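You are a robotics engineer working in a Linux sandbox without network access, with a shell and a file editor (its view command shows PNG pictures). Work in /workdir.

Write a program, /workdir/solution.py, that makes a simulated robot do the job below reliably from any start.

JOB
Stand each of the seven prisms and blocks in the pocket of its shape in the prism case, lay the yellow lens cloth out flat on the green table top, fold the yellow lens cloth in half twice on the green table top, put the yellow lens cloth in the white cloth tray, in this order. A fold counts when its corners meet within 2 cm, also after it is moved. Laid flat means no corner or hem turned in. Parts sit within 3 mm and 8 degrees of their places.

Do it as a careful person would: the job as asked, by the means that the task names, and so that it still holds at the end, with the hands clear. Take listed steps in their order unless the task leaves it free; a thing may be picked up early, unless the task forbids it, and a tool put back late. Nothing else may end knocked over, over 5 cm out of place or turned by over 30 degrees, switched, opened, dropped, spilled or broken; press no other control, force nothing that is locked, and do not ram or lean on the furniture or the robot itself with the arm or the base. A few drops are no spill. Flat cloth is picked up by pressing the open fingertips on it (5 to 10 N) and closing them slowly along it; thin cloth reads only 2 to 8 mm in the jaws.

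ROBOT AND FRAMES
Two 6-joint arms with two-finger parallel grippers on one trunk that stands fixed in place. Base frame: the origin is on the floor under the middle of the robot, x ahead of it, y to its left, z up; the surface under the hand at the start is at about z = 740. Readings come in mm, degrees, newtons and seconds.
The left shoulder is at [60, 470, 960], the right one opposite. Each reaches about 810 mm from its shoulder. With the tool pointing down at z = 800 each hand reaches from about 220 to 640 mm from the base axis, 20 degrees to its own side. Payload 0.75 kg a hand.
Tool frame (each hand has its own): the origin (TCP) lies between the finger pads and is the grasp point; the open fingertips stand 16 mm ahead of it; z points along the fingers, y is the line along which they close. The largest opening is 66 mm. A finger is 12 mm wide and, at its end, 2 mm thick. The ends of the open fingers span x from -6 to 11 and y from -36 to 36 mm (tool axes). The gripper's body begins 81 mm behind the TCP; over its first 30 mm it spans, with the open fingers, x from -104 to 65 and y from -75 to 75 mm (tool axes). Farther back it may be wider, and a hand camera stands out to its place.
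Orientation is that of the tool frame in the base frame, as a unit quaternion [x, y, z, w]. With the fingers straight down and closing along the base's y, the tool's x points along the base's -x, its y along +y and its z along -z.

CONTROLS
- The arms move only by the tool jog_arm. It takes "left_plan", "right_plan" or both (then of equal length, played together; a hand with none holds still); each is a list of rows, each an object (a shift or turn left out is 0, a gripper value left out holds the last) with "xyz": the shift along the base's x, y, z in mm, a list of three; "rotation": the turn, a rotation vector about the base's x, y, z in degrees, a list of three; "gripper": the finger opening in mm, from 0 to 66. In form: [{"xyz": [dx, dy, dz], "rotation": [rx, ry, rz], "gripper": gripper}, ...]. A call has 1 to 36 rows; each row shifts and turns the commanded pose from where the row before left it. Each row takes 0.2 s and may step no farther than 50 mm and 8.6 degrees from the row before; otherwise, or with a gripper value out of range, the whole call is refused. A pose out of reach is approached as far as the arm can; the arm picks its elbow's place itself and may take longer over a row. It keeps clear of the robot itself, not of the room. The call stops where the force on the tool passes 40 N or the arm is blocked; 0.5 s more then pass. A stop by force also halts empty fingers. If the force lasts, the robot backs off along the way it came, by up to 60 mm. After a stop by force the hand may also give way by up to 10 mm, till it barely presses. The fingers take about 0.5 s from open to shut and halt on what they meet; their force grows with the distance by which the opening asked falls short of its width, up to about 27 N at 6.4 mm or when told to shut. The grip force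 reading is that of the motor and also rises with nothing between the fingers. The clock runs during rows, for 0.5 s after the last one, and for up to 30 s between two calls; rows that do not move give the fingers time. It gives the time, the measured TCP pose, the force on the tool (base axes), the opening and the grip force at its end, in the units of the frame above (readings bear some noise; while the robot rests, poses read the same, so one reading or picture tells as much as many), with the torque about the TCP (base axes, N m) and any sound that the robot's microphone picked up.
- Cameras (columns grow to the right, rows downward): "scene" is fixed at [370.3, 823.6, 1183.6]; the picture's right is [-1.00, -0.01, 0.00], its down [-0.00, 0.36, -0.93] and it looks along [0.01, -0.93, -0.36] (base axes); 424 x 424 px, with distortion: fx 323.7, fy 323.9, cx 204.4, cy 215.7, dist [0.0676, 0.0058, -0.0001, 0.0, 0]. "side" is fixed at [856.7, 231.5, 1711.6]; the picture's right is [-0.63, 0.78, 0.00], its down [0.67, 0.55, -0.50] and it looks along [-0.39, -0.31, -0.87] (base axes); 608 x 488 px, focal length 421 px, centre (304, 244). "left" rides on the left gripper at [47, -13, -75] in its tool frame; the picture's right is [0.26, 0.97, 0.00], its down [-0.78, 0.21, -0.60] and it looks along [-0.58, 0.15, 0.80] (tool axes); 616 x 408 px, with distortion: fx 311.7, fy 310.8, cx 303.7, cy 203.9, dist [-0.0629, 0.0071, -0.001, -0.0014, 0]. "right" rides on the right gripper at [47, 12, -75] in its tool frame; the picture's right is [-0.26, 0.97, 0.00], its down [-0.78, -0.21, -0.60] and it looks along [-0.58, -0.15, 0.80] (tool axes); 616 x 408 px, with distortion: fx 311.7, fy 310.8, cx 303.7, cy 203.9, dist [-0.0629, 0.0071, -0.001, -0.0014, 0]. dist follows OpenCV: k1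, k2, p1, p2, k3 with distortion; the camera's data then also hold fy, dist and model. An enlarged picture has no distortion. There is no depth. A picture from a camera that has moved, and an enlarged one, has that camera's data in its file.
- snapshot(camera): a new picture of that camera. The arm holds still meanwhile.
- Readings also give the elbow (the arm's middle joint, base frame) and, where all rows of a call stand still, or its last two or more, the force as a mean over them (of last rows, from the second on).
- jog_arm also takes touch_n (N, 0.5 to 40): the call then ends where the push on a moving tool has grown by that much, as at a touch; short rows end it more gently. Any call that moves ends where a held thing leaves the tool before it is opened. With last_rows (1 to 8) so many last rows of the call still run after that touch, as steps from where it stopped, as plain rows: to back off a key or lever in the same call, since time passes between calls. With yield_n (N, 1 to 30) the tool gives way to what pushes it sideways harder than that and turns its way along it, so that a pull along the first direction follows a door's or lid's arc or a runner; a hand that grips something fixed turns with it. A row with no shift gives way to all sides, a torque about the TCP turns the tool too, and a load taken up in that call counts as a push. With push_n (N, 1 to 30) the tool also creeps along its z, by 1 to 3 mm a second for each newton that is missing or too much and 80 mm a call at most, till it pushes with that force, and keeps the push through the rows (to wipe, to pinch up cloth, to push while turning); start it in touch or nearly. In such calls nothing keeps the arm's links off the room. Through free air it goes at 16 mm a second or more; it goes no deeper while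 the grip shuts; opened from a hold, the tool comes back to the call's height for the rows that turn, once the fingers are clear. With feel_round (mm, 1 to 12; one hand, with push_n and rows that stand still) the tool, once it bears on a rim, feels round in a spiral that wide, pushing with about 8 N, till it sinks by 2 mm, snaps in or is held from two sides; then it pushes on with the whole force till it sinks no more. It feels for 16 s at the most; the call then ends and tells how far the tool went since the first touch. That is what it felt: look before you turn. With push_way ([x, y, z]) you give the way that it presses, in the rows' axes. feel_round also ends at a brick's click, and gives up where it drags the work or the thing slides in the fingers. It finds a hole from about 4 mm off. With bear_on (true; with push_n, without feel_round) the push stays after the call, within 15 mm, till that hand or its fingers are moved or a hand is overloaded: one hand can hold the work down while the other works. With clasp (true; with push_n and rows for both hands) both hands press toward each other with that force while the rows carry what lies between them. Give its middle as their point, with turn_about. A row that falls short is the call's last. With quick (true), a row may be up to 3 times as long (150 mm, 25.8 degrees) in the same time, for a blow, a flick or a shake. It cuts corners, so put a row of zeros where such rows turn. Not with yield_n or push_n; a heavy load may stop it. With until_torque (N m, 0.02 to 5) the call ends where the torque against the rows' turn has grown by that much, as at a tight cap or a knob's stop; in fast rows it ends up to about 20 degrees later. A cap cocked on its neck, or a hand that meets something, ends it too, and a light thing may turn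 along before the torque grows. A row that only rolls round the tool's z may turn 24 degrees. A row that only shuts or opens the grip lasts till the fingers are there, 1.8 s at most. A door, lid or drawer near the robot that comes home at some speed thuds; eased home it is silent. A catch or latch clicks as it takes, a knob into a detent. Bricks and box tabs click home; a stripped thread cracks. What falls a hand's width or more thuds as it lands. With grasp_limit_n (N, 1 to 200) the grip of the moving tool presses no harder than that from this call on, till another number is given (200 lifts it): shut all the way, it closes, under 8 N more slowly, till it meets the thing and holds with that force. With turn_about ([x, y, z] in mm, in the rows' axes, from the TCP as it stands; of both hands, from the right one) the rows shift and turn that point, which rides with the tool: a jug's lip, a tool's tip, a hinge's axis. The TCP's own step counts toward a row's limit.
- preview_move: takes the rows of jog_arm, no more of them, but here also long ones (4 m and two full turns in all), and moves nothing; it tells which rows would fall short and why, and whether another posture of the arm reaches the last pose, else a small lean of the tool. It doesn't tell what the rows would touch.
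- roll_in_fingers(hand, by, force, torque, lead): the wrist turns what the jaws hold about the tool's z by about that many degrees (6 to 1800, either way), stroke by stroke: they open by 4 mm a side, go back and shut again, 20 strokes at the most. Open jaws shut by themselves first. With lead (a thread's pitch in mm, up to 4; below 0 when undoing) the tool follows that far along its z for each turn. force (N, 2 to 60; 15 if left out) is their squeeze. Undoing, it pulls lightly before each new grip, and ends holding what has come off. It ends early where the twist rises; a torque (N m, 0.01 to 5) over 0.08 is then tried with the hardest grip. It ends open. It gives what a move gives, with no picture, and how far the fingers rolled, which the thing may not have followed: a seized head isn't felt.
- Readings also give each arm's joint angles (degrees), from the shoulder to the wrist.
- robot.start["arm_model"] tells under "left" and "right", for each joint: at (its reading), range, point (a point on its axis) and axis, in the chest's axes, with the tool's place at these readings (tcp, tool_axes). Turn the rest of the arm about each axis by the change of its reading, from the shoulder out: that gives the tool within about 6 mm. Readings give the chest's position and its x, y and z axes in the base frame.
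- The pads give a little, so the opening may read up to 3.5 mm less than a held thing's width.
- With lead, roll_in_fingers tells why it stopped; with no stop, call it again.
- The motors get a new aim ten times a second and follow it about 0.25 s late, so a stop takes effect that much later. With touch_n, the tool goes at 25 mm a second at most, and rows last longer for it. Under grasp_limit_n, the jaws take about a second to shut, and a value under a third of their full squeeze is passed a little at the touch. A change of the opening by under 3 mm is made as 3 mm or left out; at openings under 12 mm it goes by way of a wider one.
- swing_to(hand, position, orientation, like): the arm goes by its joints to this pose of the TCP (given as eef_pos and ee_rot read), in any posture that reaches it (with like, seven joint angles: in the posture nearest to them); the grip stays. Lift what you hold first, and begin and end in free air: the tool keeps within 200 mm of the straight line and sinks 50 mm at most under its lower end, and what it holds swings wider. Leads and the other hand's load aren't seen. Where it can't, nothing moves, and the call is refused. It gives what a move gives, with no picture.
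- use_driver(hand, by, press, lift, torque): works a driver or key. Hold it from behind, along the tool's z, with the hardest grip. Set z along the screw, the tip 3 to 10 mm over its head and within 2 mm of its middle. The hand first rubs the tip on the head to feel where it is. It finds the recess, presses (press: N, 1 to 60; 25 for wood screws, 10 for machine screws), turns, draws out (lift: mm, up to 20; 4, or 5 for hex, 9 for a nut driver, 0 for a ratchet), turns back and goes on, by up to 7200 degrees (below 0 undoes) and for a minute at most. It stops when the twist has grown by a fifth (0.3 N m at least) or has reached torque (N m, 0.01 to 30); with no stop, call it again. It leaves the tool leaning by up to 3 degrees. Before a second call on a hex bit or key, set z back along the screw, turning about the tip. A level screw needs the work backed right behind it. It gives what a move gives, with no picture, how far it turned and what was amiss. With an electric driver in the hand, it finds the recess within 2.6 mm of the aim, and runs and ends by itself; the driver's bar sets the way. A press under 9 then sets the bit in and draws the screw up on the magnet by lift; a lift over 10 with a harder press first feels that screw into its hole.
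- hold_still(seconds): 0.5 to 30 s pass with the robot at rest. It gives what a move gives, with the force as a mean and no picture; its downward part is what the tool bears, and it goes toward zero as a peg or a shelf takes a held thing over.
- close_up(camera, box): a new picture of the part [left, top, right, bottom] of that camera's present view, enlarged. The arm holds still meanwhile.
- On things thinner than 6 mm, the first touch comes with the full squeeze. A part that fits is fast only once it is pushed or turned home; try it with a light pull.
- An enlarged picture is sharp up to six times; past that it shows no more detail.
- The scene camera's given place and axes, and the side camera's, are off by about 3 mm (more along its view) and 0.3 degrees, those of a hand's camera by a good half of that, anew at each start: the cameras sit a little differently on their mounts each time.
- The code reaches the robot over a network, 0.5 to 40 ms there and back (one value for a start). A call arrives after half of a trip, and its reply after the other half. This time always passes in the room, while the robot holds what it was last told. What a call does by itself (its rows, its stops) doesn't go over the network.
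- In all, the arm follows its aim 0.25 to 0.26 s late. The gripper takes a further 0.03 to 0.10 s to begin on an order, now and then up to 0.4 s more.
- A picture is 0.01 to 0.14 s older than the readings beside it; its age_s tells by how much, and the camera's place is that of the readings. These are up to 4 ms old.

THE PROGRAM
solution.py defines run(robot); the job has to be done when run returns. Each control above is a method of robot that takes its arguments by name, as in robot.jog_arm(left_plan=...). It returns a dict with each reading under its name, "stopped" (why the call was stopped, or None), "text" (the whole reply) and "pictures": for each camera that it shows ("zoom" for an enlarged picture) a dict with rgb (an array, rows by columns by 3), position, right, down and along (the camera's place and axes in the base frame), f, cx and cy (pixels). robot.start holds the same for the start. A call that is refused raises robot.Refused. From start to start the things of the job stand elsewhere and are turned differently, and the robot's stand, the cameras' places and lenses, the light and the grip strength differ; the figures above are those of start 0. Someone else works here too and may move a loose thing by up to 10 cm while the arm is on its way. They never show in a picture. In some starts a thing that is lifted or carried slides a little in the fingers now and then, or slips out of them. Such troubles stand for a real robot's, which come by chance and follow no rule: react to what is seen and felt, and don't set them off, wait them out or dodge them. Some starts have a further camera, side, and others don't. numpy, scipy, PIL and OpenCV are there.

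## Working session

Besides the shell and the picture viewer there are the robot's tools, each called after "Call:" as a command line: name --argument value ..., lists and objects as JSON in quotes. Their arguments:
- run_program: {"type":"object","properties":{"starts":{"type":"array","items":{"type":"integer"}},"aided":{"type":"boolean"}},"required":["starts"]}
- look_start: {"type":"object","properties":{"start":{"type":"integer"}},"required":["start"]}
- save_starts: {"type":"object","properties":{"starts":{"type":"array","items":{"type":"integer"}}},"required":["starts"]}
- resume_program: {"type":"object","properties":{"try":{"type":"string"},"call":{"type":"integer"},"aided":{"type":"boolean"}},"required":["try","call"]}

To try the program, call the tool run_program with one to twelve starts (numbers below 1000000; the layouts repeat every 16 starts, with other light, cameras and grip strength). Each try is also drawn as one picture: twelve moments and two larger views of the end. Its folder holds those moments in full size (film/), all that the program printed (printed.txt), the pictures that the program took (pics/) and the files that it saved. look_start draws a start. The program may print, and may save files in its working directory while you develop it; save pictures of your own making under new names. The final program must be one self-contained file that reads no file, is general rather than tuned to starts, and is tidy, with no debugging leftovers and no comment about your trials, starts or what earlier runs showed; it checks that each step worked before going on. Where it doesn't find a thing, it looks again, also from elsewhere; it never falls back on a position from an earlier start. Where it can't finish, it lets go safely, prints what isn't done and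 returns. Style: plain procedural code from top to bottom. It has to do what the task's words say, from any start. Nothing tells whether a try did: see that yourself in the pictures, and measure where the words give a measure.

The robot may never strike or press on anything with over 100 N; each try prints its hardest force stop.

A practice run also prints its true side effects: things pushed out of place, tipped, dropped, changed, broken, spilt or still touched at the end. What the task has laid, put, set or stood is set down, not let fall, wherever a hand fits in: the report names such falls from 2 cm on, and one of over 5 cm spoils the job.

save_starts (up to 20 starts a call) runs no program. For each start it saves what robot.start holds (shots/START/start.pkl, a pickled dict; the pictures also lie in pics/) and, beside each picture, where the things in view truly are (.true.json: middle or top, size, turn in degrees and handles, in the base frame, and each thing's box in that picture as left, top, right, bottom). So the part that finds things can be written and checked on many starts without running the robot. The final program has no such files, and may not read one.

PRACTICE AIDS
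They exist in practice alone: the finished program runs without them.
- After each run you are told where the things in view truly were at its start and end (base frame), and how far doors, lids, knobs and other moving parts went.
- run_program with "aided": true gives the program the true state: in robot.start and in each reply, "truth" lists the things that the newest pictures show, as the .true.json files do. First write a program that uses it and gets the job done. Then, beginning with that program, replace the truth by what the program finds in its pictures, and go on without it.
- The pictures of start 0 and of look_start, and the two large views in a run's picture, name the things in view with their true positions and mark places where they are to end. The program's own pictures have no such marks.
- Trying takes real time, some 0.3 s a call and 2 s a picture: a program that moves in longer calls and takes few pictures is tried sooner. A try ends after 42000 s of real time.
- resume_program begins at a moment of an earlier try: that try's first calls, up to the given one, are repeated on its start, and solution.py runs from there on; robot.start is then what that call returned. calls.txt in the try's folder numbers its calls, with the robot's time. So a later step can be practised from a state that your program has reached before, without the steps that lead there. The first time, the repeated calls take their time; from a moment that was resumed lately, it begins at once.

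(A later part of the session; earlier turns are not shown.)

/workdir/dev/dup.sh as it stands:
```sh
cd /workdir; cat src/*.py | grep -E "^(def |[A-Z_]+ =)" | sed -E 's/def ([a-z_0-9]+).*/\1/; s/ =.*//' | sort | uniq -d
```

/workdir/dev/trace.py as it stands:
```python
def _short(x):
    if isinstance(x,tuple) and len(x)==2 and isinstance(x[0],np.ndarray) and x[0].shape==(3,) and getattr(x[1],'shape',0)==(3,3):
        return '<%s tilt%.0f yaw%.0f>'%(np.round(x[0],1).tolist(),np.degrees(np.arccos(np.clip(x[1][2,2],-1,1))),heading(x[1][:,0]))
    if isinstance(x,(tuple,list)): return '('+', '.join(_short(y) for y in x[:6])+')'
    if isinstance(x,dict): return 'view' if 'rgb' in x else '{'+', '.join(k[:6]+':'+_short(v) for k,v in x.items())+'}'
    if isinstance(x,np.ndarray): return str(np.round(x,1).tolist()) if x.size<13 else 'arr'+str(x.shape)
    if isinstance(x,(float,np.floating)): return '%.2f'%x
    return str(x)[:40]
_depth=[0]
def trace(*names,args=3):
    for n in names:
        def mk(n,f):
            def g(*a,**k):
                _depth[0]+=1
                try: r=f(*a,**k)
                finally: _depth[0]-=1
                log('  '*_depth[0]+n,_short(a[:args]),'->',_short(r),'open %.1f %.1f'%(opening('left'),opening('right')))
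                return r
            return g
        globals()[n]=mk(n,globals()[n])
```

```bash
cd /workdir && wc -l src/*.py && ls dev | head -150 && cat dev/mk.sh && cat dev/cj.py
```

```text
   205 src/10_arm.py
   192 src/20_move.py
   133 src/30_see.py
   171 src/40_case.py
    76 src/45_calibrate.py
   209 src/50_prisms.py
   449 src/60_handle.py
   214 src/70_cloth.py
   343 src/80_fold.py
   167 src/82_stroke.py
   116 src/85_spread.py
   304 src/87_folds.py
   139 src/88_job.py
    14 src/90_start.py
  2732 total
_b42.py
_b50.py
_b57f.py
_b57s.py
_b58.py
_b59.py
_b61.py
_b64.py
_b65.py
_b69.py
_b73.py
_b77.py
_blob.py
_p.py
_t.py
blob.py
blobs.py
cal.pkl
casefit.py
cc.py
cf.py
cj.py
cl.py
cv.py
dry.py
dup.sh
e1.py
e10.py
e11.py
e12.py
e13.py
e2.py
e20.py
e21.py
e22.py
e23.py
e26.py
e27.py
e28.py
e29.py
e3.py
e30.py
e31.py
e32.py
e33.py
e34.py
e35.py
e4.py
e40.py
e41.py
e42.py
e43.py
e44.py
e45.py
e46.py
e47.py
e48.py
e49.py
e5.py
e50.py
e51.py
e52.py
e53.py
e54.py
e55.py
e56.py
e57.py
e58.py
e59.py
e6.py
e60.py
e61.py
e62.py
e63.py
e64.py
e65.py
e66.py
e67.py
e68.py
e69.py
e7.py
e70.py
e71.py
e72.py
e73.py
e74.py
e75.py
e76.py
e8.py
e9.py
ed.py
fine.py
fine2.py
fine3.py
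fl.py
fric.py
fric2.py
fric3.py
fric4.py
fs.sh
full.py
fz.py
hooks.py
hv.py
kin.py
l2.sh
l3.sh
last.py
lg.sh
lib0.py
lib1.py
lr.py
map.py
mid.py
mk.sh
n1.py
n2.py
off.py
ov.py
pick.py
pin.py
pl.py
rect.py
rs.sh
rv.py
sheet.py
st.py
st.sh
sum.sh
sv.py
t1.py
t10.py
t11.py
t12.py
t13.py
t14.py
t15.py
t16.py
t2.py
t3.py
t4.py
t5.py
t6.py
t7.py
t8.py
t9.py
t_a.py
t_cor.py
t_lay.py
t_mouth.py
#!/bin/bash
cd /workdir; cat src/*.py dev/hooks.py dev/trace.py "$@" > solution.py; python3 -m py_compile solution.py
dev/dup.sh
trace('calibrate_arm','pinch','lay_down','push_tray','scrape','swivel','flatten','turn_page','scoop','stow',args=0)
def TC(): return np.array(TRUTH['yellow lens cloth']['own_corners'])
def own():
    t=TRUTH.get('yellow lens cloth'); return t and (np.array(t['own_corners']).astype(int).tolist(),t['lies_open'],t['top_z'])
_pw=plan_way
def plan_way(*a):
    r=_pw(*a)
    if r is None: log('NO PLAN')
    return r
_sc=see_cloth
def see_cloth():
    world['tag']='watch'; o=_sc(); world['tag']=None
    if o is not None:
        sides,stray=shape_of(o,four_corners(o,0.)); log('SEE area',area_of(o)/9e4,sides.round(),stray,own())
        if area_of(o)>7e4 and TRUTH:
            q=quadrangle(o,0.); T=TC(); s=''
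            for k in range(4):
                j=np.linalg.norm(q[k]-T[:,:2],axis=1).argmin(); c=corner_of(o,q,k)
                s+=' | d%2d z%2d s%2d b%2d'%(np.linalg.norm(q[k]-T[j,:2]),T[j,2]-740,c['short'],c['blunt'])
            log('STATE',TRUTH['yellow lens cloth']['lies_open'],'t%d'%(TRUTH['yellow lens cloth']['top_z']-740),s,sides_of(q).round().astype(int),q.mean(0).round().astype(int),round(heading(pose_of(q)[1][:,0])))
    return o
_insp=inspect
def inspect(ch):
    world['tag']='hover'; r=_insp(ch); world['tag']=None
    log(' inspect',{h[0]:(w['corner']['at'].round().tolist(),r and r[h]['at'].round().tolist(),round(w['yaw']),w['lean'],round(w['cost'])) for h,w in ch.items()}); return r
_pc=press_and_close
def press_and_close(ch):
    T=TC() if TRUTH else np.zeros((4,3)); _pc(ch)
    for h,w in ch.items():
        d=np.linalg.norm(T[:,:2]-w['corner']['at'],axis=1); k=d.argmin(); R=turn(2,-w['corner']['inward']); c=lifted(w['corner']['at'],TABLE_Z)
        log('PINCH',h[0],w['kind'],int(w['depth']),'off %d lean %d ang %d r %d'%(wrap(w['yaw']+90-w['corner']['inward'],180),w['lean'],w['corner']['angle'],reach_to(h,c)),'k%d d%d z%d'%(k,d[k],T[k,2]-741),'open',opening(h),'touch',(R@(w.get('touch',c)-c))[:2].round(),'pin',(R@(tip(h)-c))[:2].round())
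PROBE=[True]
def probe(tag,hands):
    if not PROBE[0]: return
    world['tag']='film:'+tag
    for h in hands: look(h)
    if tag!='look': look('scene',box_corners(lifted(TC().mean(0),770),[130,160,40]))
    world['tag']='film:look' if tag=='look' else None
    if tag!='look': log('  probe',tag,TC().astype(int).tolist(),{h[0]:(tip(h).round().astype(int).tolist(),opening(h)) for h in hands})
def result(tag):
    if not TRUTH: return
    T=TC(); D=np.linalg.norm(T[:,None]-T[None],axis=2); VIEWS[-1]['result']=tag
    log('RES',tag,'max %.0f'%D.max(),['%d/%d: %+.0f %+.0f %+.0f'%(i,j,*(T[i]-T[j])) for i in range(4) for j in range(i) if D[i,j]<80])
def prepare(robot):
    wake_up(robot); locate_case(); swing('right',rest('right'),grip=66.)
    calibrate_arm('left',['left']); swing('left',rest('left')); calibrate_arm('right',['left','right'])
    for n in OUTLINES:
        if n in TRUTH: world['loose'][n]=(np.array(TRUTH[n]['centre']),np.eye(3))
    clear_place(); checkpoint('cal')
def cloth_job(f=None):
    r=(f or fold_and_stow)(); log('FAILED',r); print(r)
    if r: put_down(world['place'])
    if not r: log('restored',restore_tray())
    result('end')
def run(robot): dev_run(robot,main)
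_meas=measures
def measures(quad,outline,depth,length):
    r=_meas(quad,outline,depth,length); T=TC(); D=np.sort(np.linalg.norm(T[:,None]-T[None],axis=2),axis=1)
    worst=D[:,1].max() if length>200 else D.max(); log('   verdict',r,'true %.0f'%worst); return r or worst<40
```

```bash
cd /workdir && cat src/80_fold.py
```

```text
# ---------------------------------------------------------------- handling the cloth

TIP = np.array([0.0, 0.0, 16.0])
ACROSS = {"left": -1.0, "right": 1.0}
# A pinch has one fingertip on the cloth and ploughs a corner or hem up to it with the other. Its tries, in order:
# the opening, how far inside the cloth its middle lies, and how much lower the outer fingertip is, to stay on the table.
CLOTH_PINCHES = {"corner": [(32.0, 9.0, 1.0), (36.0, 14.0, 1.0), (32.0, 23.0, 0.0)],
                 "hem": [(40.0, 13.0, 0.7), (44.0, 17.0, 1.1), (40.0, 27.0, 0.0)]}


def tip(hand):
    return apply(tool(hand), TIP)


def tip_pose(point, yaw, lean):
    """The pose that puts the lower part of the fingertips on a point."""
    R = pointing(yaw, lean)
    return point + UP * 6.0 * abs(R[2, 0]) + np.clip(lean / 6.0, -4.0, 4.0) * bearing(yaw) - R @ TIP, R


def effort(hand, pose):
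    """Joints for a pose and how awkward they are; (None, inf) out of reach."""
    q = posture_for(hand, pose)
    if q is None:
        return None, np.inf
    beyond = np.array([q[1] - 60.0, 48.0 - q[2], abs(q[3]), 40.0 - q[4], abs(q[5]) - 100.0]).clip(0)
    return q, beyond @ [2.0, 1.5, 0.1, 1.0, 0.3]


def arm_points(hand, q):
    """Points on a hand's body and its forearm."""
    pose, (_, elbow, wrist) = tool_at(hand, q), chain(hand, q)
    forearm = [box_corners(point, [25.0] * 3) for point in np.linspace(wrist, elbow, 6)]
    return np.concatenate([apply(pose, BODY_CORNERS), apply(pose, BODY[:, 0]), [apply(pose, TIP)], *forearm])


def apart(ways):
    """How much room both hands leave each other in these stances."""
    for hand, way in ways.items():
        if "points" not in way:
            way["points"] = arm_points(hand, way["q"])
    return min(clearance(ways[a]["pose"], ways[a]["gape"], ways[b]["points"]) for a, b in (HANDS, HANDS[::-1]))


def things():
    """Points on the tray's rim, on the case and on the prisms."""
    rim = along_outline(SQUARE * TRAY_SIDE, 6.0, 0.0)[0]
    return np.concatenate([apply(world["tray"], rim + z * UP) for z in (8.0, TRAY_HEIGHT - 3.0)] + [obstacles(None)])


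def stances(hand, options, gape=0.0):
    """From (point, yaw, lean, cost), the ways in which a hand can have its fingertips there; the best first."""
    ways, points = [], things()
    for point, yaw, lean, cost in options:
        pose = tip_pose(point, yaw, lean)
        q, awkward = effort(hand, pose)
        if q is not None:
            room = clearance(pose, gape, points[np.abs(points - pose[0]).max(axis=1) < 170.0])
            cost += awkward + 0.25 * abs(lean - 15.0) + 3.0 * max(0.0, 14.0 - room)
            if room > 4.0:
                ways.append({"cost": cost, "point": point, "yaw": yaw, "lean": lean, "gape": gape, "pose": pose, "q": q})
    return sorted(ways, key=lambda way: way["cost"])


def joint_stances(options):
    """Choices from each hand's stances that keep the hands apart; the best first."""
    choices = itertools.product(*(ways[:36] for ways in options.values()))
    for choice in sorted(choices, key=lambda ways: sum(way["cost"] for way in ways)):
        if len(choice) == 1 or apart(dict(zip(options, choice))) > 30.0:
            yield dict(zip(options, choice))


def closing_way(corner, yaw):
    """The heading from the outer finger to the inner one."""
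    return corner["inward"] + wrap(yaw + 90.0 - corner["inward"], 180.0)


def pinch_point(corner, depth):
    return lifted(corner["at"], TABLE_Z) + depth * bearing(corner["inward"])


def hover_joints(hand, way):
    """Joints that hold a hand over its stance, so that its camera has the spot in plain view; None out of reach."""
    for back, rise in ((35.0, 70.0), (15.0, 55.0), (0.0, 40.0)):
        point = way["point"] + rise * UP - (back + 0.85 * rise * np.tan(np.radians(way["lean"]))) * bearing(way["yaw"])
        q = joints_for(hand, tip_pose(point, way["yaw"], way["lean"]), way["q"], 0.5)
        if q is not None:
            return q
    return None


def pinch_stances(hand, corner, penalty=lambda yaw: 0.0):
    """Stances for pinching a corner or a spot of a hem; `penalty` weighs the hand's heading."""
    kind, spread = ("hem", range(-20, 21, 10)) if corner.get("square") else ("corner", range(-45, 46, 15))
    (gape, depth, drop), found = CLOTH_PINCHES[kind][0], []
    options = [(pinch_point(corner, depth), yaw, lean, 0.1 * abs(off) + penalty(yaw))
               for off, side, lean in itertools.product(spread, (-90, 90), (-30, -15, 0, 15, 30, 40, 47))
               for yaw in [wrap(corner["inward"] + off + side)]]
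    for way in stances(hand, options, gape)[:45]:
        way.update(kind=kind, corner=corner, hover=hover_joints(hand, way))
        way["cost"] += effort(hand, pinch_pose(way, -6.0, drop))[1] - effort(hand, way["pose"])[1]
        found += [way] * bool(way["hover"] is not None and way["cost"] < np.inf)
    return sorted(found, key=lambda way: way["cost"])


def has_cloth(hand):
    return 0.8 < opening(hand) < 14.0


def sharpened(corner, view):
    """A corner as a close view shows it, but no farther off, as a raised one seems to be; None if it is not there."""
    cloth, green, seen = chart([view])
    outline, inward = outline_of(cloth) if cloth.any() else np.zeros((0, 2)), bearing(corner["inward"])[:2]
    outline = outline[(np.linalg.norm(outline - corner["at"], axis=1) < 28.0) & (map_at(depth_in(seen), outline) > 3.0)]
    if corner.get("square"):
        if map_at(green, [corner["at"] + 16.0 * inward])[0] or map_at(cloth, [corner["at"] - 20.0 * inward])[0]:
            return None
        off = np.median((outline - corner["at"]) @ inward) if len(outline) >= 8 else 0.0
        return dict(corner, at=corner["at"] + np.clip(off, -5.0, 5.0) * (abs(off) < 13.0) * inward)
    if len(outline) < 8:
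        return None
    away = np.linalg.norm(outline - corner["at"], axis=1)
    found = outline[(outline @ inward + 0.2 * away if corner["angle"] < 140.0 else away).argmin()]
    sight = unit(corner["at"] - view["pose"][0][:2])
    return dict(corner, at=found - max(0.0, (found - corner["at"]) @ sight - 3.0) * sight)


def inspect(chosen):
    """Take the hands over their stances, and give the corners as seen from there; None if one is not found."""
    swing_all({hand: way["hover"] for hand, way in chosen.items()}, TABLE_Z + 65.0)
    corners = {hand: sharpened(way["corner"], look(hand)) for hand, way in chosen.items()}
    return None if None in corners.values() else corners


def roll_for(way, drop, gape):
    """The turn that makes the outer fingertip lower than the inner one by `drop`."""
    return np.degrees(drop / np.maximum(gape, 14.0))[..., None] * bearing(closing_way(way["corner"], way["yaw"]) - 90.0)


def pinch_pose(way, height, drop):
    """A stance's pose at a height, rolled so that the outer fingertip is the lower one."""
    position, R = tip_pose(way["point"] + height * UP, way["yaw"], way["lean"])
    rolled = to_matrix(roll_for(way, drop, way["gape"])) @ R
    return position + (R - rolled) @ TIP + way["gape"] / 2 * abs(rolled[2, 1]) * UP, rolled


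def rub(rows, force, **options):
    """Play each hand's rows while it presses down."""
    plans = {hand + "_plan": [{}, {}] + own + [{}] for hand, own in rows.items()}
    take_readings(world["robot"].jog_arm(push_n=force, push_way=[0, 0, -1], **plans, **options))


def press_and_close(chosen):
    """Press the open fingertips on the cloth's corners and close them slowly."""
    def poses(height):
        return {hand: pinch_pose(way, height, way["drop"]) for hand, way in chosen.items()}

    high = {hand: shifted(pose, -0.5 * chosen[hand]["lean"] * bearing(chosen[hand]["yaw"])) for hand, pose in poses(42.0).items()}
    move({hand: [high[hand], pose] for hand, pose in poses(13.0).items()}, 15.0, {hand: way["gape"] for hand, way in chosen.items()})
    settle(poses(8.0), 1.5, 2)
    if max(gap(tool(hand), pose)[0] for hand, pose in poses(8.0).items()) > 15.0:
        return
    move({hand: [pose] for hand, pose in poses(-2.0).items()}, 4.0)
    for hand, way in chosen.items():
        way["touch"] = lifted(tip(hand), TABLE_Z) + opening(hand) / 2 * bearing(closing_way(way["corner"], way["yaw"]))
    for _ in range(5):
        plans, rows = {}, int(max(opening(hand) for hand in chosen) / 4.0) + 1
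        for hand, way in chosen.items():
            left = opening(hand) * (opening(hand) > 6.0)
            step = left / rows / 2 * bearing(closing_way(way["corner"], way["yaw"]))
            gapes = np.linspace(left, 0.0, rows + 1)
            plans[hand + "_plan"] = [{"gripper": left}] + [
                {"gripper": float(gape), "xyz": step.tolist(), "rotation": roll.tolist()}
                for gape, roll in zip(gapes[1:], np.diff(roll_for(way, way["drop"], gapes), axis=0))] + [{}, {}]
        reply = take_readings(world["robot"].jog_arm(push_n=7.0, push_way=[0, 0, -1], **plans))
        if not reply["stopped"] and all(opening(hand) < 6.0 or reply[hand + "_gripper_force"] > 12.0 for hand in chosen):
            break
    if any(opening(hand) > 3.5 and world["readings"][hand + "_gripper_force"] < 12.0 for hand in chosen):
        log("EARLY", opening("left"), opening("right"))
        set_grips({hand: 0.0 for hand in chosen}, 3)


def release(hands, gape=24.0):
    """Open the fingers a little and lift them off the cloth."""
    set_grips({hand: gape for hand in hands}, 3)
    move({hand: [shifted(tool(hand), 25.0 * UP - 25.0 * tool(hand)[1][:, 2])] for hand in hands}, 10.0)


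def pinch(chosen):
    """Pinch up the cloth at these stances, deeper where a hand misses. Tells whether all hands have got it."""
    empty = dict(chosen)
    for attempt in range(3):
        corners = inspect(empty)
        if corners is None:
            break
        for hand, way in empty.items():
            gape, depth, drop = CLOTH_PINCHES[way["kind"]][attempt]
            way.update(corner=corners[hand], point=pinch_point(corners[hand], depth), gape=gape, depth=depth, drop=drop)
            world[hand]["stance"] = way
        press_and_close(empty)
        empty = {hand: way for hand, way in empty.items() if not has_cloth(hand) or opening(hand) < 1.25}
        if not empty:
            return True
        release(empty)
    if len(empty) < len(chosen):
        release([hand for hand in chosen if hand not in empty])
    return False


def plan_way(ways, yaws, start):
    """Poses that lead the fingertips through points, near the headings wished for, with the hands leaning as their
    reach needs. Gives them and the last stances, or None."""
    poses, last = {hand: [] for hand in ways}, start
    for k in range(len(next(iter(ways.values())))):
        choices = {}
        for hand, way in ways.items():
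            yaw, lean, most = last[hand]["yaw"], last[hand]["lean"], min(47.0 + 0.4 * (way[k][2] - TABLE_Z), 85.0)
            choices[hand] = stances(hand, [
                (way[k], yaw + spin, min(lean + tilt, most), 0.15 * (abs(spin) + abs(tilt)) + 0.4 * abs(wrap(yaw + spin - yaws[hand][k])))
                for spin in (-80, -50, -30, -15, -5, 0, 5, 15, 30, 50, 80) for tilt in (-40, -25, -10, 0, 10, 25, 40)
                if -36.0 < lean + tilt <= most + 10.0])
        last = next(joint_stances(choices), None)
        if last is None:
            return None
        for hand, way in last.items():
            poses[hand].append(way["pose"])
    return poses, last


def lead(ways, yaws, speed=25.0):
    """Lead the fingertips through points. Tells whether they got through, still holding the cloth."""
    plan = plan_way(ways, yaws, {hand: world[hand]["stance"] for hand in ways})
    if plan is None or not all(has_cloth(hand) for hand in ways):
        return False
    for hand in ways:
        world[hand]["stance"] = plan[1][hand]
    return move(plan[0], speed) and all(has_cloth(hand) for hand in ways)


def bar():
    """Middle, heading from right to left, and length of the line between the fingertips of both hands."""
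    line = tip("left") - tip("right")
    return (tip("left") + tip("right")) / 2, heading(line), np.linalg.norm(line)


def lead_bar(steps, speed=25.0):
    """Lead the line between the fingertips through steps like those of bar(); the hands turn with it."""
    ways = {hand: [middle + side * length * bearing(angle) for middle, angle, length in steps]
            for hand, side in zip(HANDS, (0.5, -0.5))}
    return lead(ways, {hand: [angle + world[hand]["to bar"] for _, angle, _ in steps] for hand in HANDS}, speed)


def stretch(middle, angle, length, most):
    """Draw the hands apart till the cloth holds them back. Gives the length at which it is just taut."""
    while length < most and lead_bar([(middle, angle, length + 9.0)], 10.0):
        length += 9.0
        taut = bar()[2]
        if taut < length - 6.0:
            lead_bar([(middle, angle, 2 * taut - length - 6.0)], 10.0)
            return taut - 6.0
    return length


def draping(end, out, hang, room=np.inf):
    """The fingertips' way down that trails a hanging cloth onto the table, to lie from `end` along `out`.

    It begins no farther from `end` than `room` times the hanging length.
    """
    steps = [(1.34, 1.2), (1.22, 1.03), (0.97, 0.88), (0.6, 0.55), (0.25, 0.2), (0.08, 0.04), (0.0, 0.0)]
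    return [np.maximum(end + hang * min(x, room) * out + (hang * z + 7.0) * UP, [205.0, -np.inf, 0.0]) for x, z in steps]


def lay_down(end, out, across):
    """Lift the cloth by both hands, draw it taut and trail it onto the table. Tells whether it went well."""
    middle, angle, length = bar()
    for hand in HANDS:
        world[hand]["to bar"] = world[hand]["stance"]["yaw"] - angle
    top = draping(end, out, 280.0, 0.7)[0]
    rise = [(lifted(middle + t * (top - middle), TABLE_Z + z * (top[2] - TABLE_Z)), angle + t * wrap(across - angle),
             length - 6.0) for t, z in ((0.0, 0.15), (0.05, 0.4), (0.2, 0.7), (0.45, 0.9), (0.7, 1.0), (1.0, 1.0))]
    if not lead_bar(rise):
        return False
    length = stretch(top, across, length - 6.0, 340.0)
    return any(lead_bar([(point, across, length) for point in draping(end, out, 280.0, room)])
               for room in (1.34, 1.24, 1.14, 1.04, 0.9, 0.7))


def trail(hand, way, yaw):
    """Lift the cloth by one hand till it hangs free, and trail it down this way. Tells whether it went well."""
    first = tip(hand)
    rise = [lifted(first + t * (way[0] - first), max(first[2], TABLE_Z + z * (way[0][2] - TABLE_Z)))
            for t, z in ((0.0, 0.13), (0.0, 0.4), (0.1, 0.65), (0.3, 0.9), (0.7, 1.0))]
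    return lead({hand: rise + way}, {hand: [yaw] * len(rise + way)})


def trail_across(hand, place):
    """Trail the cloth along a free strip of the table that both hands reach. Gives its direction, or None."""
    blocked, lanes, shoulder = cKDTree(things()[things()[:, 0] > 200.0, :2]), [], world[hand]["shoulder"]
    for angle, x, y in itertools.product(range(0, 360, 15), (-30, 0, 30, 60), range(-90, 91, 30)):
        out = bearing(angle)
        lane = place[0] + [x, y, 0.0] + np.outer(np.linspace(-190.0, 190.0, 17), out)
        cost = (130.0 - blocked.query(lane[:, :2])[0].min()).clip(0) + 4.0 * (265.0 - lane[:, 0].min()).clip(0)
        reach = np.linalg.norm([(lane[0] - shoulder)[:2], (draping(lane[0], out, 360.0)[0] - shoulder)[:2]], axis=1)
        cost += 1.5 * (reach - [680.0, 720.0]).clip(0).sum() + 0.3 * abs(lane[8, 1]) + 0.3 * abs(abs(out[1]) * 100.0 - 70.0)
        lanes.append((cost, lane[0], out))
    lanes.sort(key=lambda lane: lane[0])
    for (_, end, out), room in itertools.product(lanes[:12:4] + lanes[20:200:30], (1.34, 1.15, 0.95)):
        if has_cloth(hand) and trail(hand, draping(end, out, 360.0, room), heading(end - shoulder)):
            return out
    return None


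def put_down(place):
    """Set down whatever the hands still hold, and let go of it."""
    holding = [hand for hand in HANDS if has_cloth(hand)]
    if holding and tip(holding[-1])[2] > TABLE_Z + 30.0:
        hand = max(holding, key=opening)
        other, holding = HANDS[hand == "left"], [hand]
        release([other], 66.0)
        swing(other, rest(other))
        if trail_across(hand, place) is None and has_cloth(hand):
            outward = heading(place[0] - world[hand]["shoulder"])
            low = stances(hand, [(place[0] + 20.0 * UP - back * bearing(outward), outward, lean, back)
                                 for lean in (0, 15, 30, 45) for back in (0.0, 60.0, 120.0)])
            if low:
                swing(hand, low[0]["q"], TABLE_Z + 200.0, 25.0)
    if holding:
        release(holding)


def push_tray(travel):
    """Slide the tray to the right or to the left, with the open right fingers at the middle of its side."""
    middle, way = world["tray"][0], world["tray"][1][:, 1] * np.sign(travel[1])
    first, last = (lifted(point - TRAY_SIDE / 2 * way, TABLE_Z + 8.0) for point in (middle - 28.0 * way, middle + travel - 3.0 * way))
    points = (first + 60.0 * UP, first, first + 17.0 * way, last, last - 15.0 * way + 60.0 * UP)
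    for lean, side in itertools.product((0, 15, -15, 30), (0, 180)):
        poses = [tip_pose(point, heading(way) + side, lean) for point in points]
        joints = [posture_for("right", pose) for pose in poses]
        if all(q is not None for q in joints) and np.ptp(joints, axis=0).max() < 75.0:
            return swing("right", joints[0], grip=60.0) and all(move({"right": [pose]}, 12.0) for pose in poses[1:])
    return False
```

```bash
cd /workdir && cat src/87_folds.py src/88_job.py
```

```text
# ---------------------------------------------------------------- gripping the cloth by its faces

# How far inside the cloth's edge the fingertips lie in such a grip.
BITE = 22.0


def side_pose(hand, point, ahead, pitch, roll=0.0, gape=0.0):
    """The pose of a hand on its side that points across the heading `ahead`, with its lower fingertip on a point."""
    R = turn(2, ahead) @ turn(0, ACROSS[hand] * (90.0 - pitch)) @ pointing(0.0) @ turn(2, ACROSS[hand] * roll)
    return point - R @ (TIP - [0.0, (gape / 2 + 2.5) * ACROSS[hand] * np.cos(np.radians(roll)), 0.0]), R


def flattest_pose(hand, point, ahead, roll=0.0, gape=0.0, least=15):
    """The side pose with the least pitch that keeps the hand off the table and the things on it, rolled as far toward
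    `roll` as the wrist goes."""
    points = things()
    points = points[np.abs(points - point).max(axis=1) < 260.0]
    for pitch in range(least, 73, 2):
        q = joints_for(hand, side_pose(hand, point, ahead, pitch, 0.0, gape), USUAL_WRIST)
        pose = side_pose(hand, point, ahead, pitch, roll if q is None else min(roll, 167.0 - q[5]), gape)
        if q is not None and apply(pose, BODY_CORNERS)[:, 2].min() > TABLE_Z + 12.0 and clearance(pose, max(gape, 20.0), points) > 7.0:
            break
    return pose


def low_tip(hand):
    pose = tool(hand)
    return apply(pose, TIP - [0.0, (opening(hand) / 2 + 2.5) * np.sign(pose[1][2, 1]), 0.0])


def glide(goals):
    """Slide the lower fingertips along the table to these points."""
    for _ in range(3):
        shifts = {hand: lifted(point - low_tip(hand), 0.0) for hand, point in goals.items()}
        count = min(int(max(map(np.linalg.norm, shifts.values())) / 3.0), 33)
        if count > 1:
            rub({hand: [{"xyz": (shift / count).tolist()}] * count for hand, shift in shifts.items()}, 2.0)


def move_upper_fingers(hands, gape):
    """Open or shut hands that lie on their sides, so that the lower fingers stay where they are."""
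    count, plans = int(max(abs(gape - opening(hand)) for hand in hands) / 6.0) + 1, {}
    for hand in hands:
        across = tool(hand)[1][:, 1]
        step = across * np.sign(across[2]) * (gape - opening(hand)) / 2 / count
        plans[hand + "_plan"] = [{"xyz": step.tolist(), "gripper": float(g)}
                                 for g in np.linspace(opening(hand), gape, count + 1)[1:]] + [{}, {}]
    take_readings(world["robot"].jog_arm(**plans))


def slip_under(mouths, ahead, depth=BITE - 2.0):
    """Slide the lower fingers under the cloth's edge at these points."""
    inward = {hand: bearing(ahead + 90.0 * ACROSS[hand]) for hand in mouths}
    poses = {hand: shifted(flattest_pose(hand, mouth, ahead, 0.0, 66.0, 33), -14.0 * inward[hand]) for hand, mouth in mouths.items()}
    settle({hand: shifted(pose, 10.0 * UP) for hand, pose in poses.items()}, 1.5, 3)
    move({hand: [pose] for hand, pose in poses.items()}, 4.0)
    glide({hand: mouth + depth * inward[hand] for hand, mouth in mouths.items()})
    probe("in", list(mouths))


def shut_on(hands, ahead, most=4.0):
    """Raise the cloth a little on the lower fingers and shut the upper ones on it; anew where a wrinkle keeps them
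    more than `most` apart. Tells whether all hands hold it."""
    move({hand: [flattest_pose(hand, lifted(low_tip(hand), TABLE_Z + 9.0), ahead, 0.0, opening(hand), 43)] for hand in hands}, 5.0)
    move_upper_fingers(hands, 0.0)
    for shift in (3.0, -6.0):
        thick = [hand for hand in hands if opening(hand) > most]
        if thick:
            log("  reseat", opening("left"), opening("right"))
            move_upper_fingers(thick, 22.0)
            slide_off(thick, [shift * bearing(ahead) + 4.0 * UP])
            move_upper_fingers(thick, 0.0)
    probe("shut", hands)
    return all(map(has_cloth, hands))


def convey(ways):
    """Lead hands that hold the cloth through poses, going on where a wrinkle gives in the jaws. Tells whether they
    got through with it."""
    for _ in range(3):
        through = move(ways, 14.0)
        if through or not all(map(has_cloth, ways)):
            break
        ways = {hand: way[-1:] for hand, way in ways.items()}
    return through and all(map(has_cloth, ways))


def slip_out(hands, ahead):
    """Open hands that lie on their sides and draw them out of the cloth."""
    set_grips({hand: 16.0 for hand in hands}, 3)
    move({hand: [shifted(tool(hand), z * UP - out * bearing(ahead + 90.0 * ACROSS[hand])) for out, z in ((12, 0), (30, 4), (40, 50))]
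          for hand in hands}, 8.0)


def ruck(points, ahead, drawn):
    """Raise an arch in a side of the cloth: of two fingertips that press on it, the nearer is drawn toward the other."""
    chosen = next(joint_stances({
        hand: stances(hand, [(point + 2.0 * UP, ahead + 90.0 * ACROSS[hand], lean, 0.2 * lean) for lean in (0, 15, 30, 40)], 54.0)
        for hand, point in points.items()}), None)
    if chosen is None:
        return False
    come_down({hand: dict(way, pose=rocked(way["pose"], 0.7 * bearing(ahead + 90.0))) for hand, way in chosen.items()})
    rows = [{"gripper": 54.0 - drawn * k / 8, "xyz": (drawn / 16 * bearing(ahead)).tolist()} for k in range(1, 9)]
    rub({hand: [{}, {}] + rows + [{}] for hand in chosen}, 5.0)
    log("  rucked", drawn, opening("left"), opening("right"))
    return slide_off(chosen, [45.0 * UP])


def border_along(view, origin, along, inward):
    """Where a view shows the cloth to begin, as points whose x and y run from `origin` along and into a side of it."""
    grid, fingers = grid_on((-35, -35), (150, 55), 0.5, 2.0), finger_mask(view)
    pixels = project(view, origin + grid @ [along, inward, UP])
    cloth = cv2.morphologyEx(np.uint8(cloth_mask(view) & ~fingers), cv2.MORPH_CLOSE, np.ones((9, 9)))
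    yellow, plain = largest_patch(sample(cloth, pixels) > 0.5), sample(~fingers, pixels) > 0.5
    first, columns = yellow.argmax(axis=0), np.arange(grid.shape[1])
    return grid[first, columns][(first > 2) & plain[first - 3, columns]]


def find_mouth(view, origin, along, inward):
    """The arch in the side that runs from a corner of the cloth.

    Gives the point of the table under its crown, its height, the length of the hem from the corner to the crown, and the
    corner.
    """
    hem = border_along(view, origin, along, inward)
    if len(hem) < 120:
        return origin, 0.0, 0.0, origin
    hull = cv2.convexHull(np.float32(np.r_[hem[:, :2], hem[[0, -1], :2] + [0.0, 200.0]]))[:, 0]
    hull = hull[hull[:, 1] < 100.0]
    foot, eye = np.interp(hem[:, 0], *hull[hull[:, 0].argsort()].T), np.array([along, inward, UP]) @ (view["pose"][0] - origin)
    arch = eye + (hem - eye) * ((foot - eye[1]) / (hem[:, 1] - eye[1]))[:, None]
    corner = hull[(hull @ [1.0, 0.5]).argmin(), 0]
    steps = corner + np.arange(115.0)
    height = np.interp(steps, np.maximum.accumulate(arch[:, 0]), ndimage.median_filter(arch[:, 2], 5)) - 2.0
    crown = np.average(steps[55:], weights=(height[55:] - 0.55 * height[55:].max()).clip(1e-6))
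    length = np.hypot(1.0, np.gradient(ndimage.gaussian_filter1d(height, 2.0)))[steps < crown].sum()
    log("  mouth", view["camera"], "corner %.0f crown %.0f foot %.0f height %.1f length %.0f" % (corner, crown, np.interp(crown, hem[:, 0], foot), np.interp(crown, steps, height), length))
    origin = origin + np.interp(crown, hem[:, 0], foot) * inward
    return origin + crown * along, np.interp(crown, steps, height), length, origin + corner * along


def find_corner(view, origin, first, second):
    """A corner of the cloth near `origin`, from which its sides run in two directions, as a view shows it."""
    sides, offset = (border_along(view, origin, first, second), border_along(view, origin, second, first)), np.zeros(2)
    for k in (0, 1) * 3:
        near = sides[k][np.abs(sides[k][:, 0] - offset[k] - 22.0) < 20.0, 1]
        offset[1 - k] = np.percentile(near, 25) if len(near) > 8 else 0.0
    log("  corner", view["camera"], offset, len(near), origin + offset @ [first, second])
    return origin + offset @ [first, second]


def take_corners(quad):
    """Grip both sides of the cloth by their faces, a little ahead of its near corners.

    Gives for each hand where its grip lay on the table, and how far ahead of the corner; None if one has failed.
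    """
    ahead, lacking = heading(pose_of(quad)[1][:, 0]), HANDS
    sides = {hand: (lifted(quad[k], TABLE_Z), bearing(heading(side)), bearing(heading(side) + 90.0 * ACROSS[hand]))
             for hand, k, side in zip(HANDS, (1, 2), (quad[0] - quad[1], quad[3] - quad[2]))}
    hover = {hand: joints_for(hand, flattest_pose(hand, corner + 20.0 * (along - inward + UP), ahead, 0.0, 66.0, 33), USUAL_WRIST)
             for hand, (corner, along, inward) in sides.items()}
    if any(q is None for q in hover.values()):
        return None
    spot = [1.0, 39.0, 13.0 if sides_of(quad)[1] > 0.7 * CLOTH_SIDE else 18.0]
    for drawn in (28.0, 36.0, 42.0):
        if not ruck({hand: np.dot(spot, sides[hand]) for hand in lacking}, ahead, drawn):
            return None
        swing_all(hover, TABLE_Z + 45.0)
        world["tag"] = "film:hover"
        found = {hand: find_mouth(look(hand), *sides[hand]) for hand in HANDS}
        world["tag"] = None
        sides = {hand: (found[hand][3], *sides[hand][1:]) for hand in HANDS}
        lacking = [hand for hand in HANDS if found[hand][1] < 5.0]
        if not lacking:
            break
    else:
        return None
    slip_under({hand: mouth for hand, (mouth, *_) in found.items()}, ahead)
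    if not shut_on(HANDS, ahead):
        slip_out(HANDS, ahead)
        return None
    return {hand: (mouth + BITE * sides[hand][2], length - 2.0) for hand, (mouth, _, length, _) in found.items()}


# ---------------------------------------------------------------- folding and stowing the cloth

def see_quadrangle():
    """The cloth's outline and its quadrangle, seen from above; two times None if there is none."""
    outline = see_cloth()
    return outline, None if outline is None else quadrangle(outline, 0.0)


def measures(quad, outline, depth, length):
    """Tells whether the cloth is a rectangle of about this depth, ahead of the robot, and this length."""
    excess = sides_of(quad) - [depth, length, depth, length]
    stray = shape_of(outline, [{"at": corner} for corner in quad])[1]
    log("MEASURES", sides_of(quad).round(), round(stray))
    return excess.min() > -22.0 and excess.max() < 18.0 and stray < 18.0


def half_circle(first, last, angles):
    """Points of the upright half circle from one point of the table to another."""
    middle, half = (first + last) / 2, (last - first) / 2
    return [middle - x * half + (0.9 * z * np.linalg.norm(half) + 13.0) * UP for x, z, _ in map(bearing, angles)]


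def turn_page(quad, grips):
    """Lay the held near corners of the cloth on its far ones, rolling the hands over. Tells whether they got through."""
    (forward, left, _), ahead = pose_of(quad)[1].T, heading(pose_of(quad)[1][:, 0])
    excess = max(1.5 * (reach_to(hand, quad[k]) - 660.0) for hand, k in zip(HANDS, (0, 3)))
    pull = np.clip(max(excess, quad[:, 0].max() - 520.0), 0.0, max(quad[:, 0].min() - 195.0, 0.0)) * forward
    first = {hand: point - pull for hand, (point, _) in grips.items()}
    far = {hand: lifted(quad[k], TABLE_Z) - pull for hand, k in zip(HANDS, (0, 3))}

    def poses(angles, rolls, least=15):
        goals = {hand: far[hand] - length * forward + ACROSS[hand] * BITE * left for hand, (_, length) in grips.items()}
        line = goals["left"] - goals["right"]
        excess = np.linalg.norm(line) - np.linalg.norm(first["left"] - first["right"])
        strain = (excess - np.clip(excess, -8.0, 8.0)) / 2 * unit(line)
        log("  goals", goals, strain)
        return {hand: [flattest_pose(hand, point, ahead, roll, 0.0, least)
                       for point, roll in zip(half_circle(first[hand], goals[hand] + ACROSS[hand] * strain, angles), rolls)] for hand in HANDS}

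    if not convey({hand: [flattest_pose(hand, first[hand] + shift, ahead, roll)
                         for shift, roll in ((pull + 30.0 * UP, 10.0), (42.0 * UP, 20.0))] for hand in HANDS}):
        return False
    if not convey(poses((45, 70, 90), (45, 70, 90))):
        return False
    probe("turn90", HANDS)
    if not (convey(poses((112, 135), (108, 126))) and convey(poses([157], [138], 37))):
        return False
    probe("look", [])
    far = {hand: find_corner(look(hand), corner + 2.0 * UP, -forward, ACROSS[hand] * left) - 2.0 * UP for hand, corner in far.items()}
    convey(poses((135, 120), (170, 205)))
    probe("flipped", HANDS)
    landing = poses((145, 165, 180), (195, 185, 180))
    if not convey(landing):
        return False
    settle({hand: way[-1] for hand, way in landing.items()}, 1.5, 2)
    probe("landed", HANDS)
    slip_out(HANDS, ahead)
    world["cloth"] = (far["left"] + far["right"]) / 2 - CLOTH_SIDE / 4 * forward
    return True


def hold_down(point, yaw, beside):
    """Press the left fingertips on the cloth, clear of the right hand's stance `beside`. Tells whether they bear."""
    options = [(point + 2.5 * UP, yaw + off, lean, 0.2 * abs(off)) for off in (0, 15, 30) for lean in (20, 30, 40, 47)]
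    for way in stances("left", options, 46.0):
        if apart({"left": way, "right": beside}) > 20.0:
            come_down({"left": way})
            rub({"left": [{}]}, 5.0, bear_on=True)
            return True
    return False


def scoop(spot):
    """Slide a right finger under a fold, while the left hand holds the cloth down, and grip all its layers.

    Gives the fingertips' place in the frame of that spot, or None.
    """
    ahead = spot["inward"] - 90.0
    over, under = (joints_for("right", side_pose("right", point, ahead, 33.0, 0.0, 66.0), USUAL_WRIST)
                   for point in (pinch_point(spot, -20.0) + 50.0 * UP, pinch_point(spot, 26.0)))
    if over is None or under is None or not swing("right", over, TABLE_Z + 45.0, grip=66.0):
        return None
    if not hold_down(pinch_point(spot, 80.0), ahead - 90.0, {"q": under, "pose": tool_at("right", under), "gape": 66.0}):
        return None
    slip_under({"right": pinch_point(spot, -5.0)}, ahead, 31.0)
    slide_off(["left"], [40.0 * UP, 70.0 * (UP + bearing(spot["inward"]))])
    if shut_on(["right"], ahead, 10.0):
        return apply(inverse(frame_of(spot)), lifted(tip("right"), TABLE_Z))
    slip_out(["right"], ahead)
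    return None


def stow(quad):
    """Raise the packet by its right side, carry it hanging to the tray and lay it down there. Tells whether the hand got
    through."""
    spine, tray = on_side(quad, 2), world["tray"]
    bite = scoop(spine)
    if bite is None:
        return False
    width, inward = sides_of(quad)[[1, 3]].mean(), spine["inward"] + wrap(heading(tray[1][:, 0]) - spine["inward"], 90.0)
    goal, hang = compose((tray[0], turn(2, inward)), (np.array([bite[0] - width / 2 - 4.0, bite[1], 0.0]), np.eye(3))), width - bite[0]

    def poses(frame, steps, scale):
        return [side_pose("right", apply(frame, [scale * x, 0.0, scale * z + 8.0]), heading(frame[1][:, 0]) - 90.0, pitch, 0.0,
                          opening("right")) for x, z, pitch in steps]

    up = poses((low_tip("right"), turn(2, spine["inward"])), ((0.0, 0.3, 50), (0.2, 0.7, 58), (0.4, 1.0, 62), (0.3, 1.4, 65)), hang)
    down = poses(goal, ((1.1, 1.4, 85), (1.07, 1.0, 85), (0.8, 0.88, 80), (0.5, 0.7, 70), (0.22, 0.43, 60), (0.06, 0.18, 56),
                        (0.0, 0.0, 58)), hang)
    world["cloth"] = tray[0]
    for part in (up + down[:1], down[1:3], down[3:]):
        if not convey({"right": part}):
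            return False
        probe("down", ["right"])
    move_upper_fingers(["right"], 24.0)
    move({"right": poses(goal, ((-10, -1, 70), (-26, 0, 88)), 1.0)}, 5.0)
    probe("back", ["right"])
    return slide_off(["right"], [60.0 * UP])


def see_tray():
    """Find the tray anew, where it was or elsewhere. Tells whether it was found."""
    views = []
    for spot in (world["tray"][0], (420, -250), (420, -500), (420, 30)):
        views += watch(spot)
        found = find_tray(views)
        if found:
            world["tray"] = found
            return True
    return False


def shift_tray(travel):
    """Push the tray along the table and look where it has got to."""
    step_aside(["left"])
    push_tray(travel)
    world["tray"] = shifted(world["tray"], travel)
    see_tray()
    log("tray", world["tray"][0], heading(world["tray"][1][:, 0]))


def restore_tray():
    """Push the tray back to where it stood. Tells whether it stands there."""
    see_tray()
    for _ in range(3):
        travel = world["tray's home"] - world["tray"][0]
        if abs(travel[1]) > 15.0:
            shift_tray(travel)
    return np.linalg.norm(world["tray's home"] - world["tray"][0]) < 45.0


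def clear_place():
    """Push the tray aside and choose a place for the flat cloth. Tells whether the tray was found."""
    views = watch((420, -350)) + watch((420, 30))
    cloth, green, seen = chart(views)
    world.update(tray=find_tray(views), cloth=MAP[cloth].mean(axis=0) if cloth.any() else np.array([580.0, -300.0, TABLE_Z]))
    if world["tray"] is None:
        world["tray"] = np.array([420.0, -400.0, TABLE_Z]), np.eye(3)
        if not see_tray():
            return False
    vacated = region_of(rectangle(world["tray"], TRAY_SIDE + 50.0, TRAY_SIDE + 50.0))
    room = depth_in(ndimage.binary_closing(green | cloth | vacated | ~seen, np.ones((3, 3))))
    on_table = (green | cloth)[150:450, :70].sum(axis=0) > 0.3 * seen[150:450, :70].sum(axis=0)
    world.update({"place": choose_place(room), "edge": MAP[0, :70, 0][~on_table].max(initial=150.0) + 3.0, "tray's home": world["tray"][0]})
    log("edge", world["edge"])
    log("place", world["place"][0], heading(world["place"][1][:, 0]), "tray", world["tray"][0], heading(world["tray"][1][:, 0]))
    make_room()
    return True


def make_room():
    """Push the tray to the right of the cloth's place, if it does not stand there."""
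    border = world["place"][0][1] - CLOTH_SIDE / 2 - 155.0
    for _ in range(3):
        x, excess = world["tray"][0][0], rectangle(world["tray"], TRAY_SIDE, TRAY_SIDE)[:, 1].max() - border
        if excess > 12.0:
            shift_tray(np.array([np.clip(x, 370.0, 420.0) - x, -excess, 0.0]))


def bring(goal, width):
    """Slide the cloth to a point, square to the robot and with its long sides pointing ahead. Gives its quadrangle there,
    or None if it has not got its full depth and this width then."""
    for attempt in range(5):
        outline, quad = see_quadrangle()
        if outline is None:
            return None
        here, (depth, across, _, _) = pose_of(quad), sides_of(quad)
        there, off = (goal, turn(2, 90.0 * (across > 1.3 * depth))), here[0] - goal
        if attempt == 4 or (-25.0 < off[0] < 60.0 and abs(off[1]) < 28.0 and gap(here, there)[1] < 9.0):
            break
        spots = np.outer([1, -1], [0.0, min(across / 2 - 20.0, 100.0)])
        if not (draw(here, there) if width == CLOTH_SIDE else slide(here, there, spots) or slide(here, (goal, here[1]), spots)):
            break
    return quad if measures(quad, outline, CLOTH_SIDE, width) else None


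def fold(goal, width):
    """Fold the cloth in half at a point of the table. Tells whether it has half its depth then."""
    for attempt in range(3):
        quad = bring(goal, width)
        result("brought")
        checkpoint("brought%d" % width)
        if quad is None:
            return False
        bites = take_corners(quad)
        log("bites", bites, opening("left"), opening("right"))
        if bites:
            break
    if not (bites and turn_page(quad, bites)):
        return False
    outline, quad = see_quadrangle()
    return outline is not None and measures(quad, outline, CLOTH_SIDE / 2, width)


def make_strip():
    if not spread_cloth():
        return "laying the cloth flat"
    result("flat")
    checkpoint("flat")
    return first_fold()


def first_fold():
    done = fold(world["place"][0], CLOTH_SIDE)
    result("fold1")
    checkpoint("strip")
    return None if done else "the first fold"


def make_packet():
    done = fold(np.maximum(world["place"][0], [405.0, -125.0, 0.0]), CLOTH_SIDE / 2)
    result("fold2")
    checkpoint("packet")
    return None if done else "the second fold"


def stow_packet():
    see_tray()
    make_room()
    for _ in range(3):
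        outline, quad = see_quadrangle()
        if outline is None or not measures(quad, outline, CLOTH_SIDE / 2, CLOTH_SIDE / 2):
            return "the second fold"
        if stow(quad):
            break
    else:
        return "putting the cloth in the tray"
    outline, quad = see_quadrangle()
    result("stowed")
    checkpoint("stowed")
    measures(quad, outline, CLOTH_SIDE / 2, CLOTH_SIDE / 2)
    return None


def fold_and_stow():
    """One go at the cloth, from whatever state it is in. Gives the step that failed, or None."""
    return make_strip() or make_packet() or stow_packet()
```

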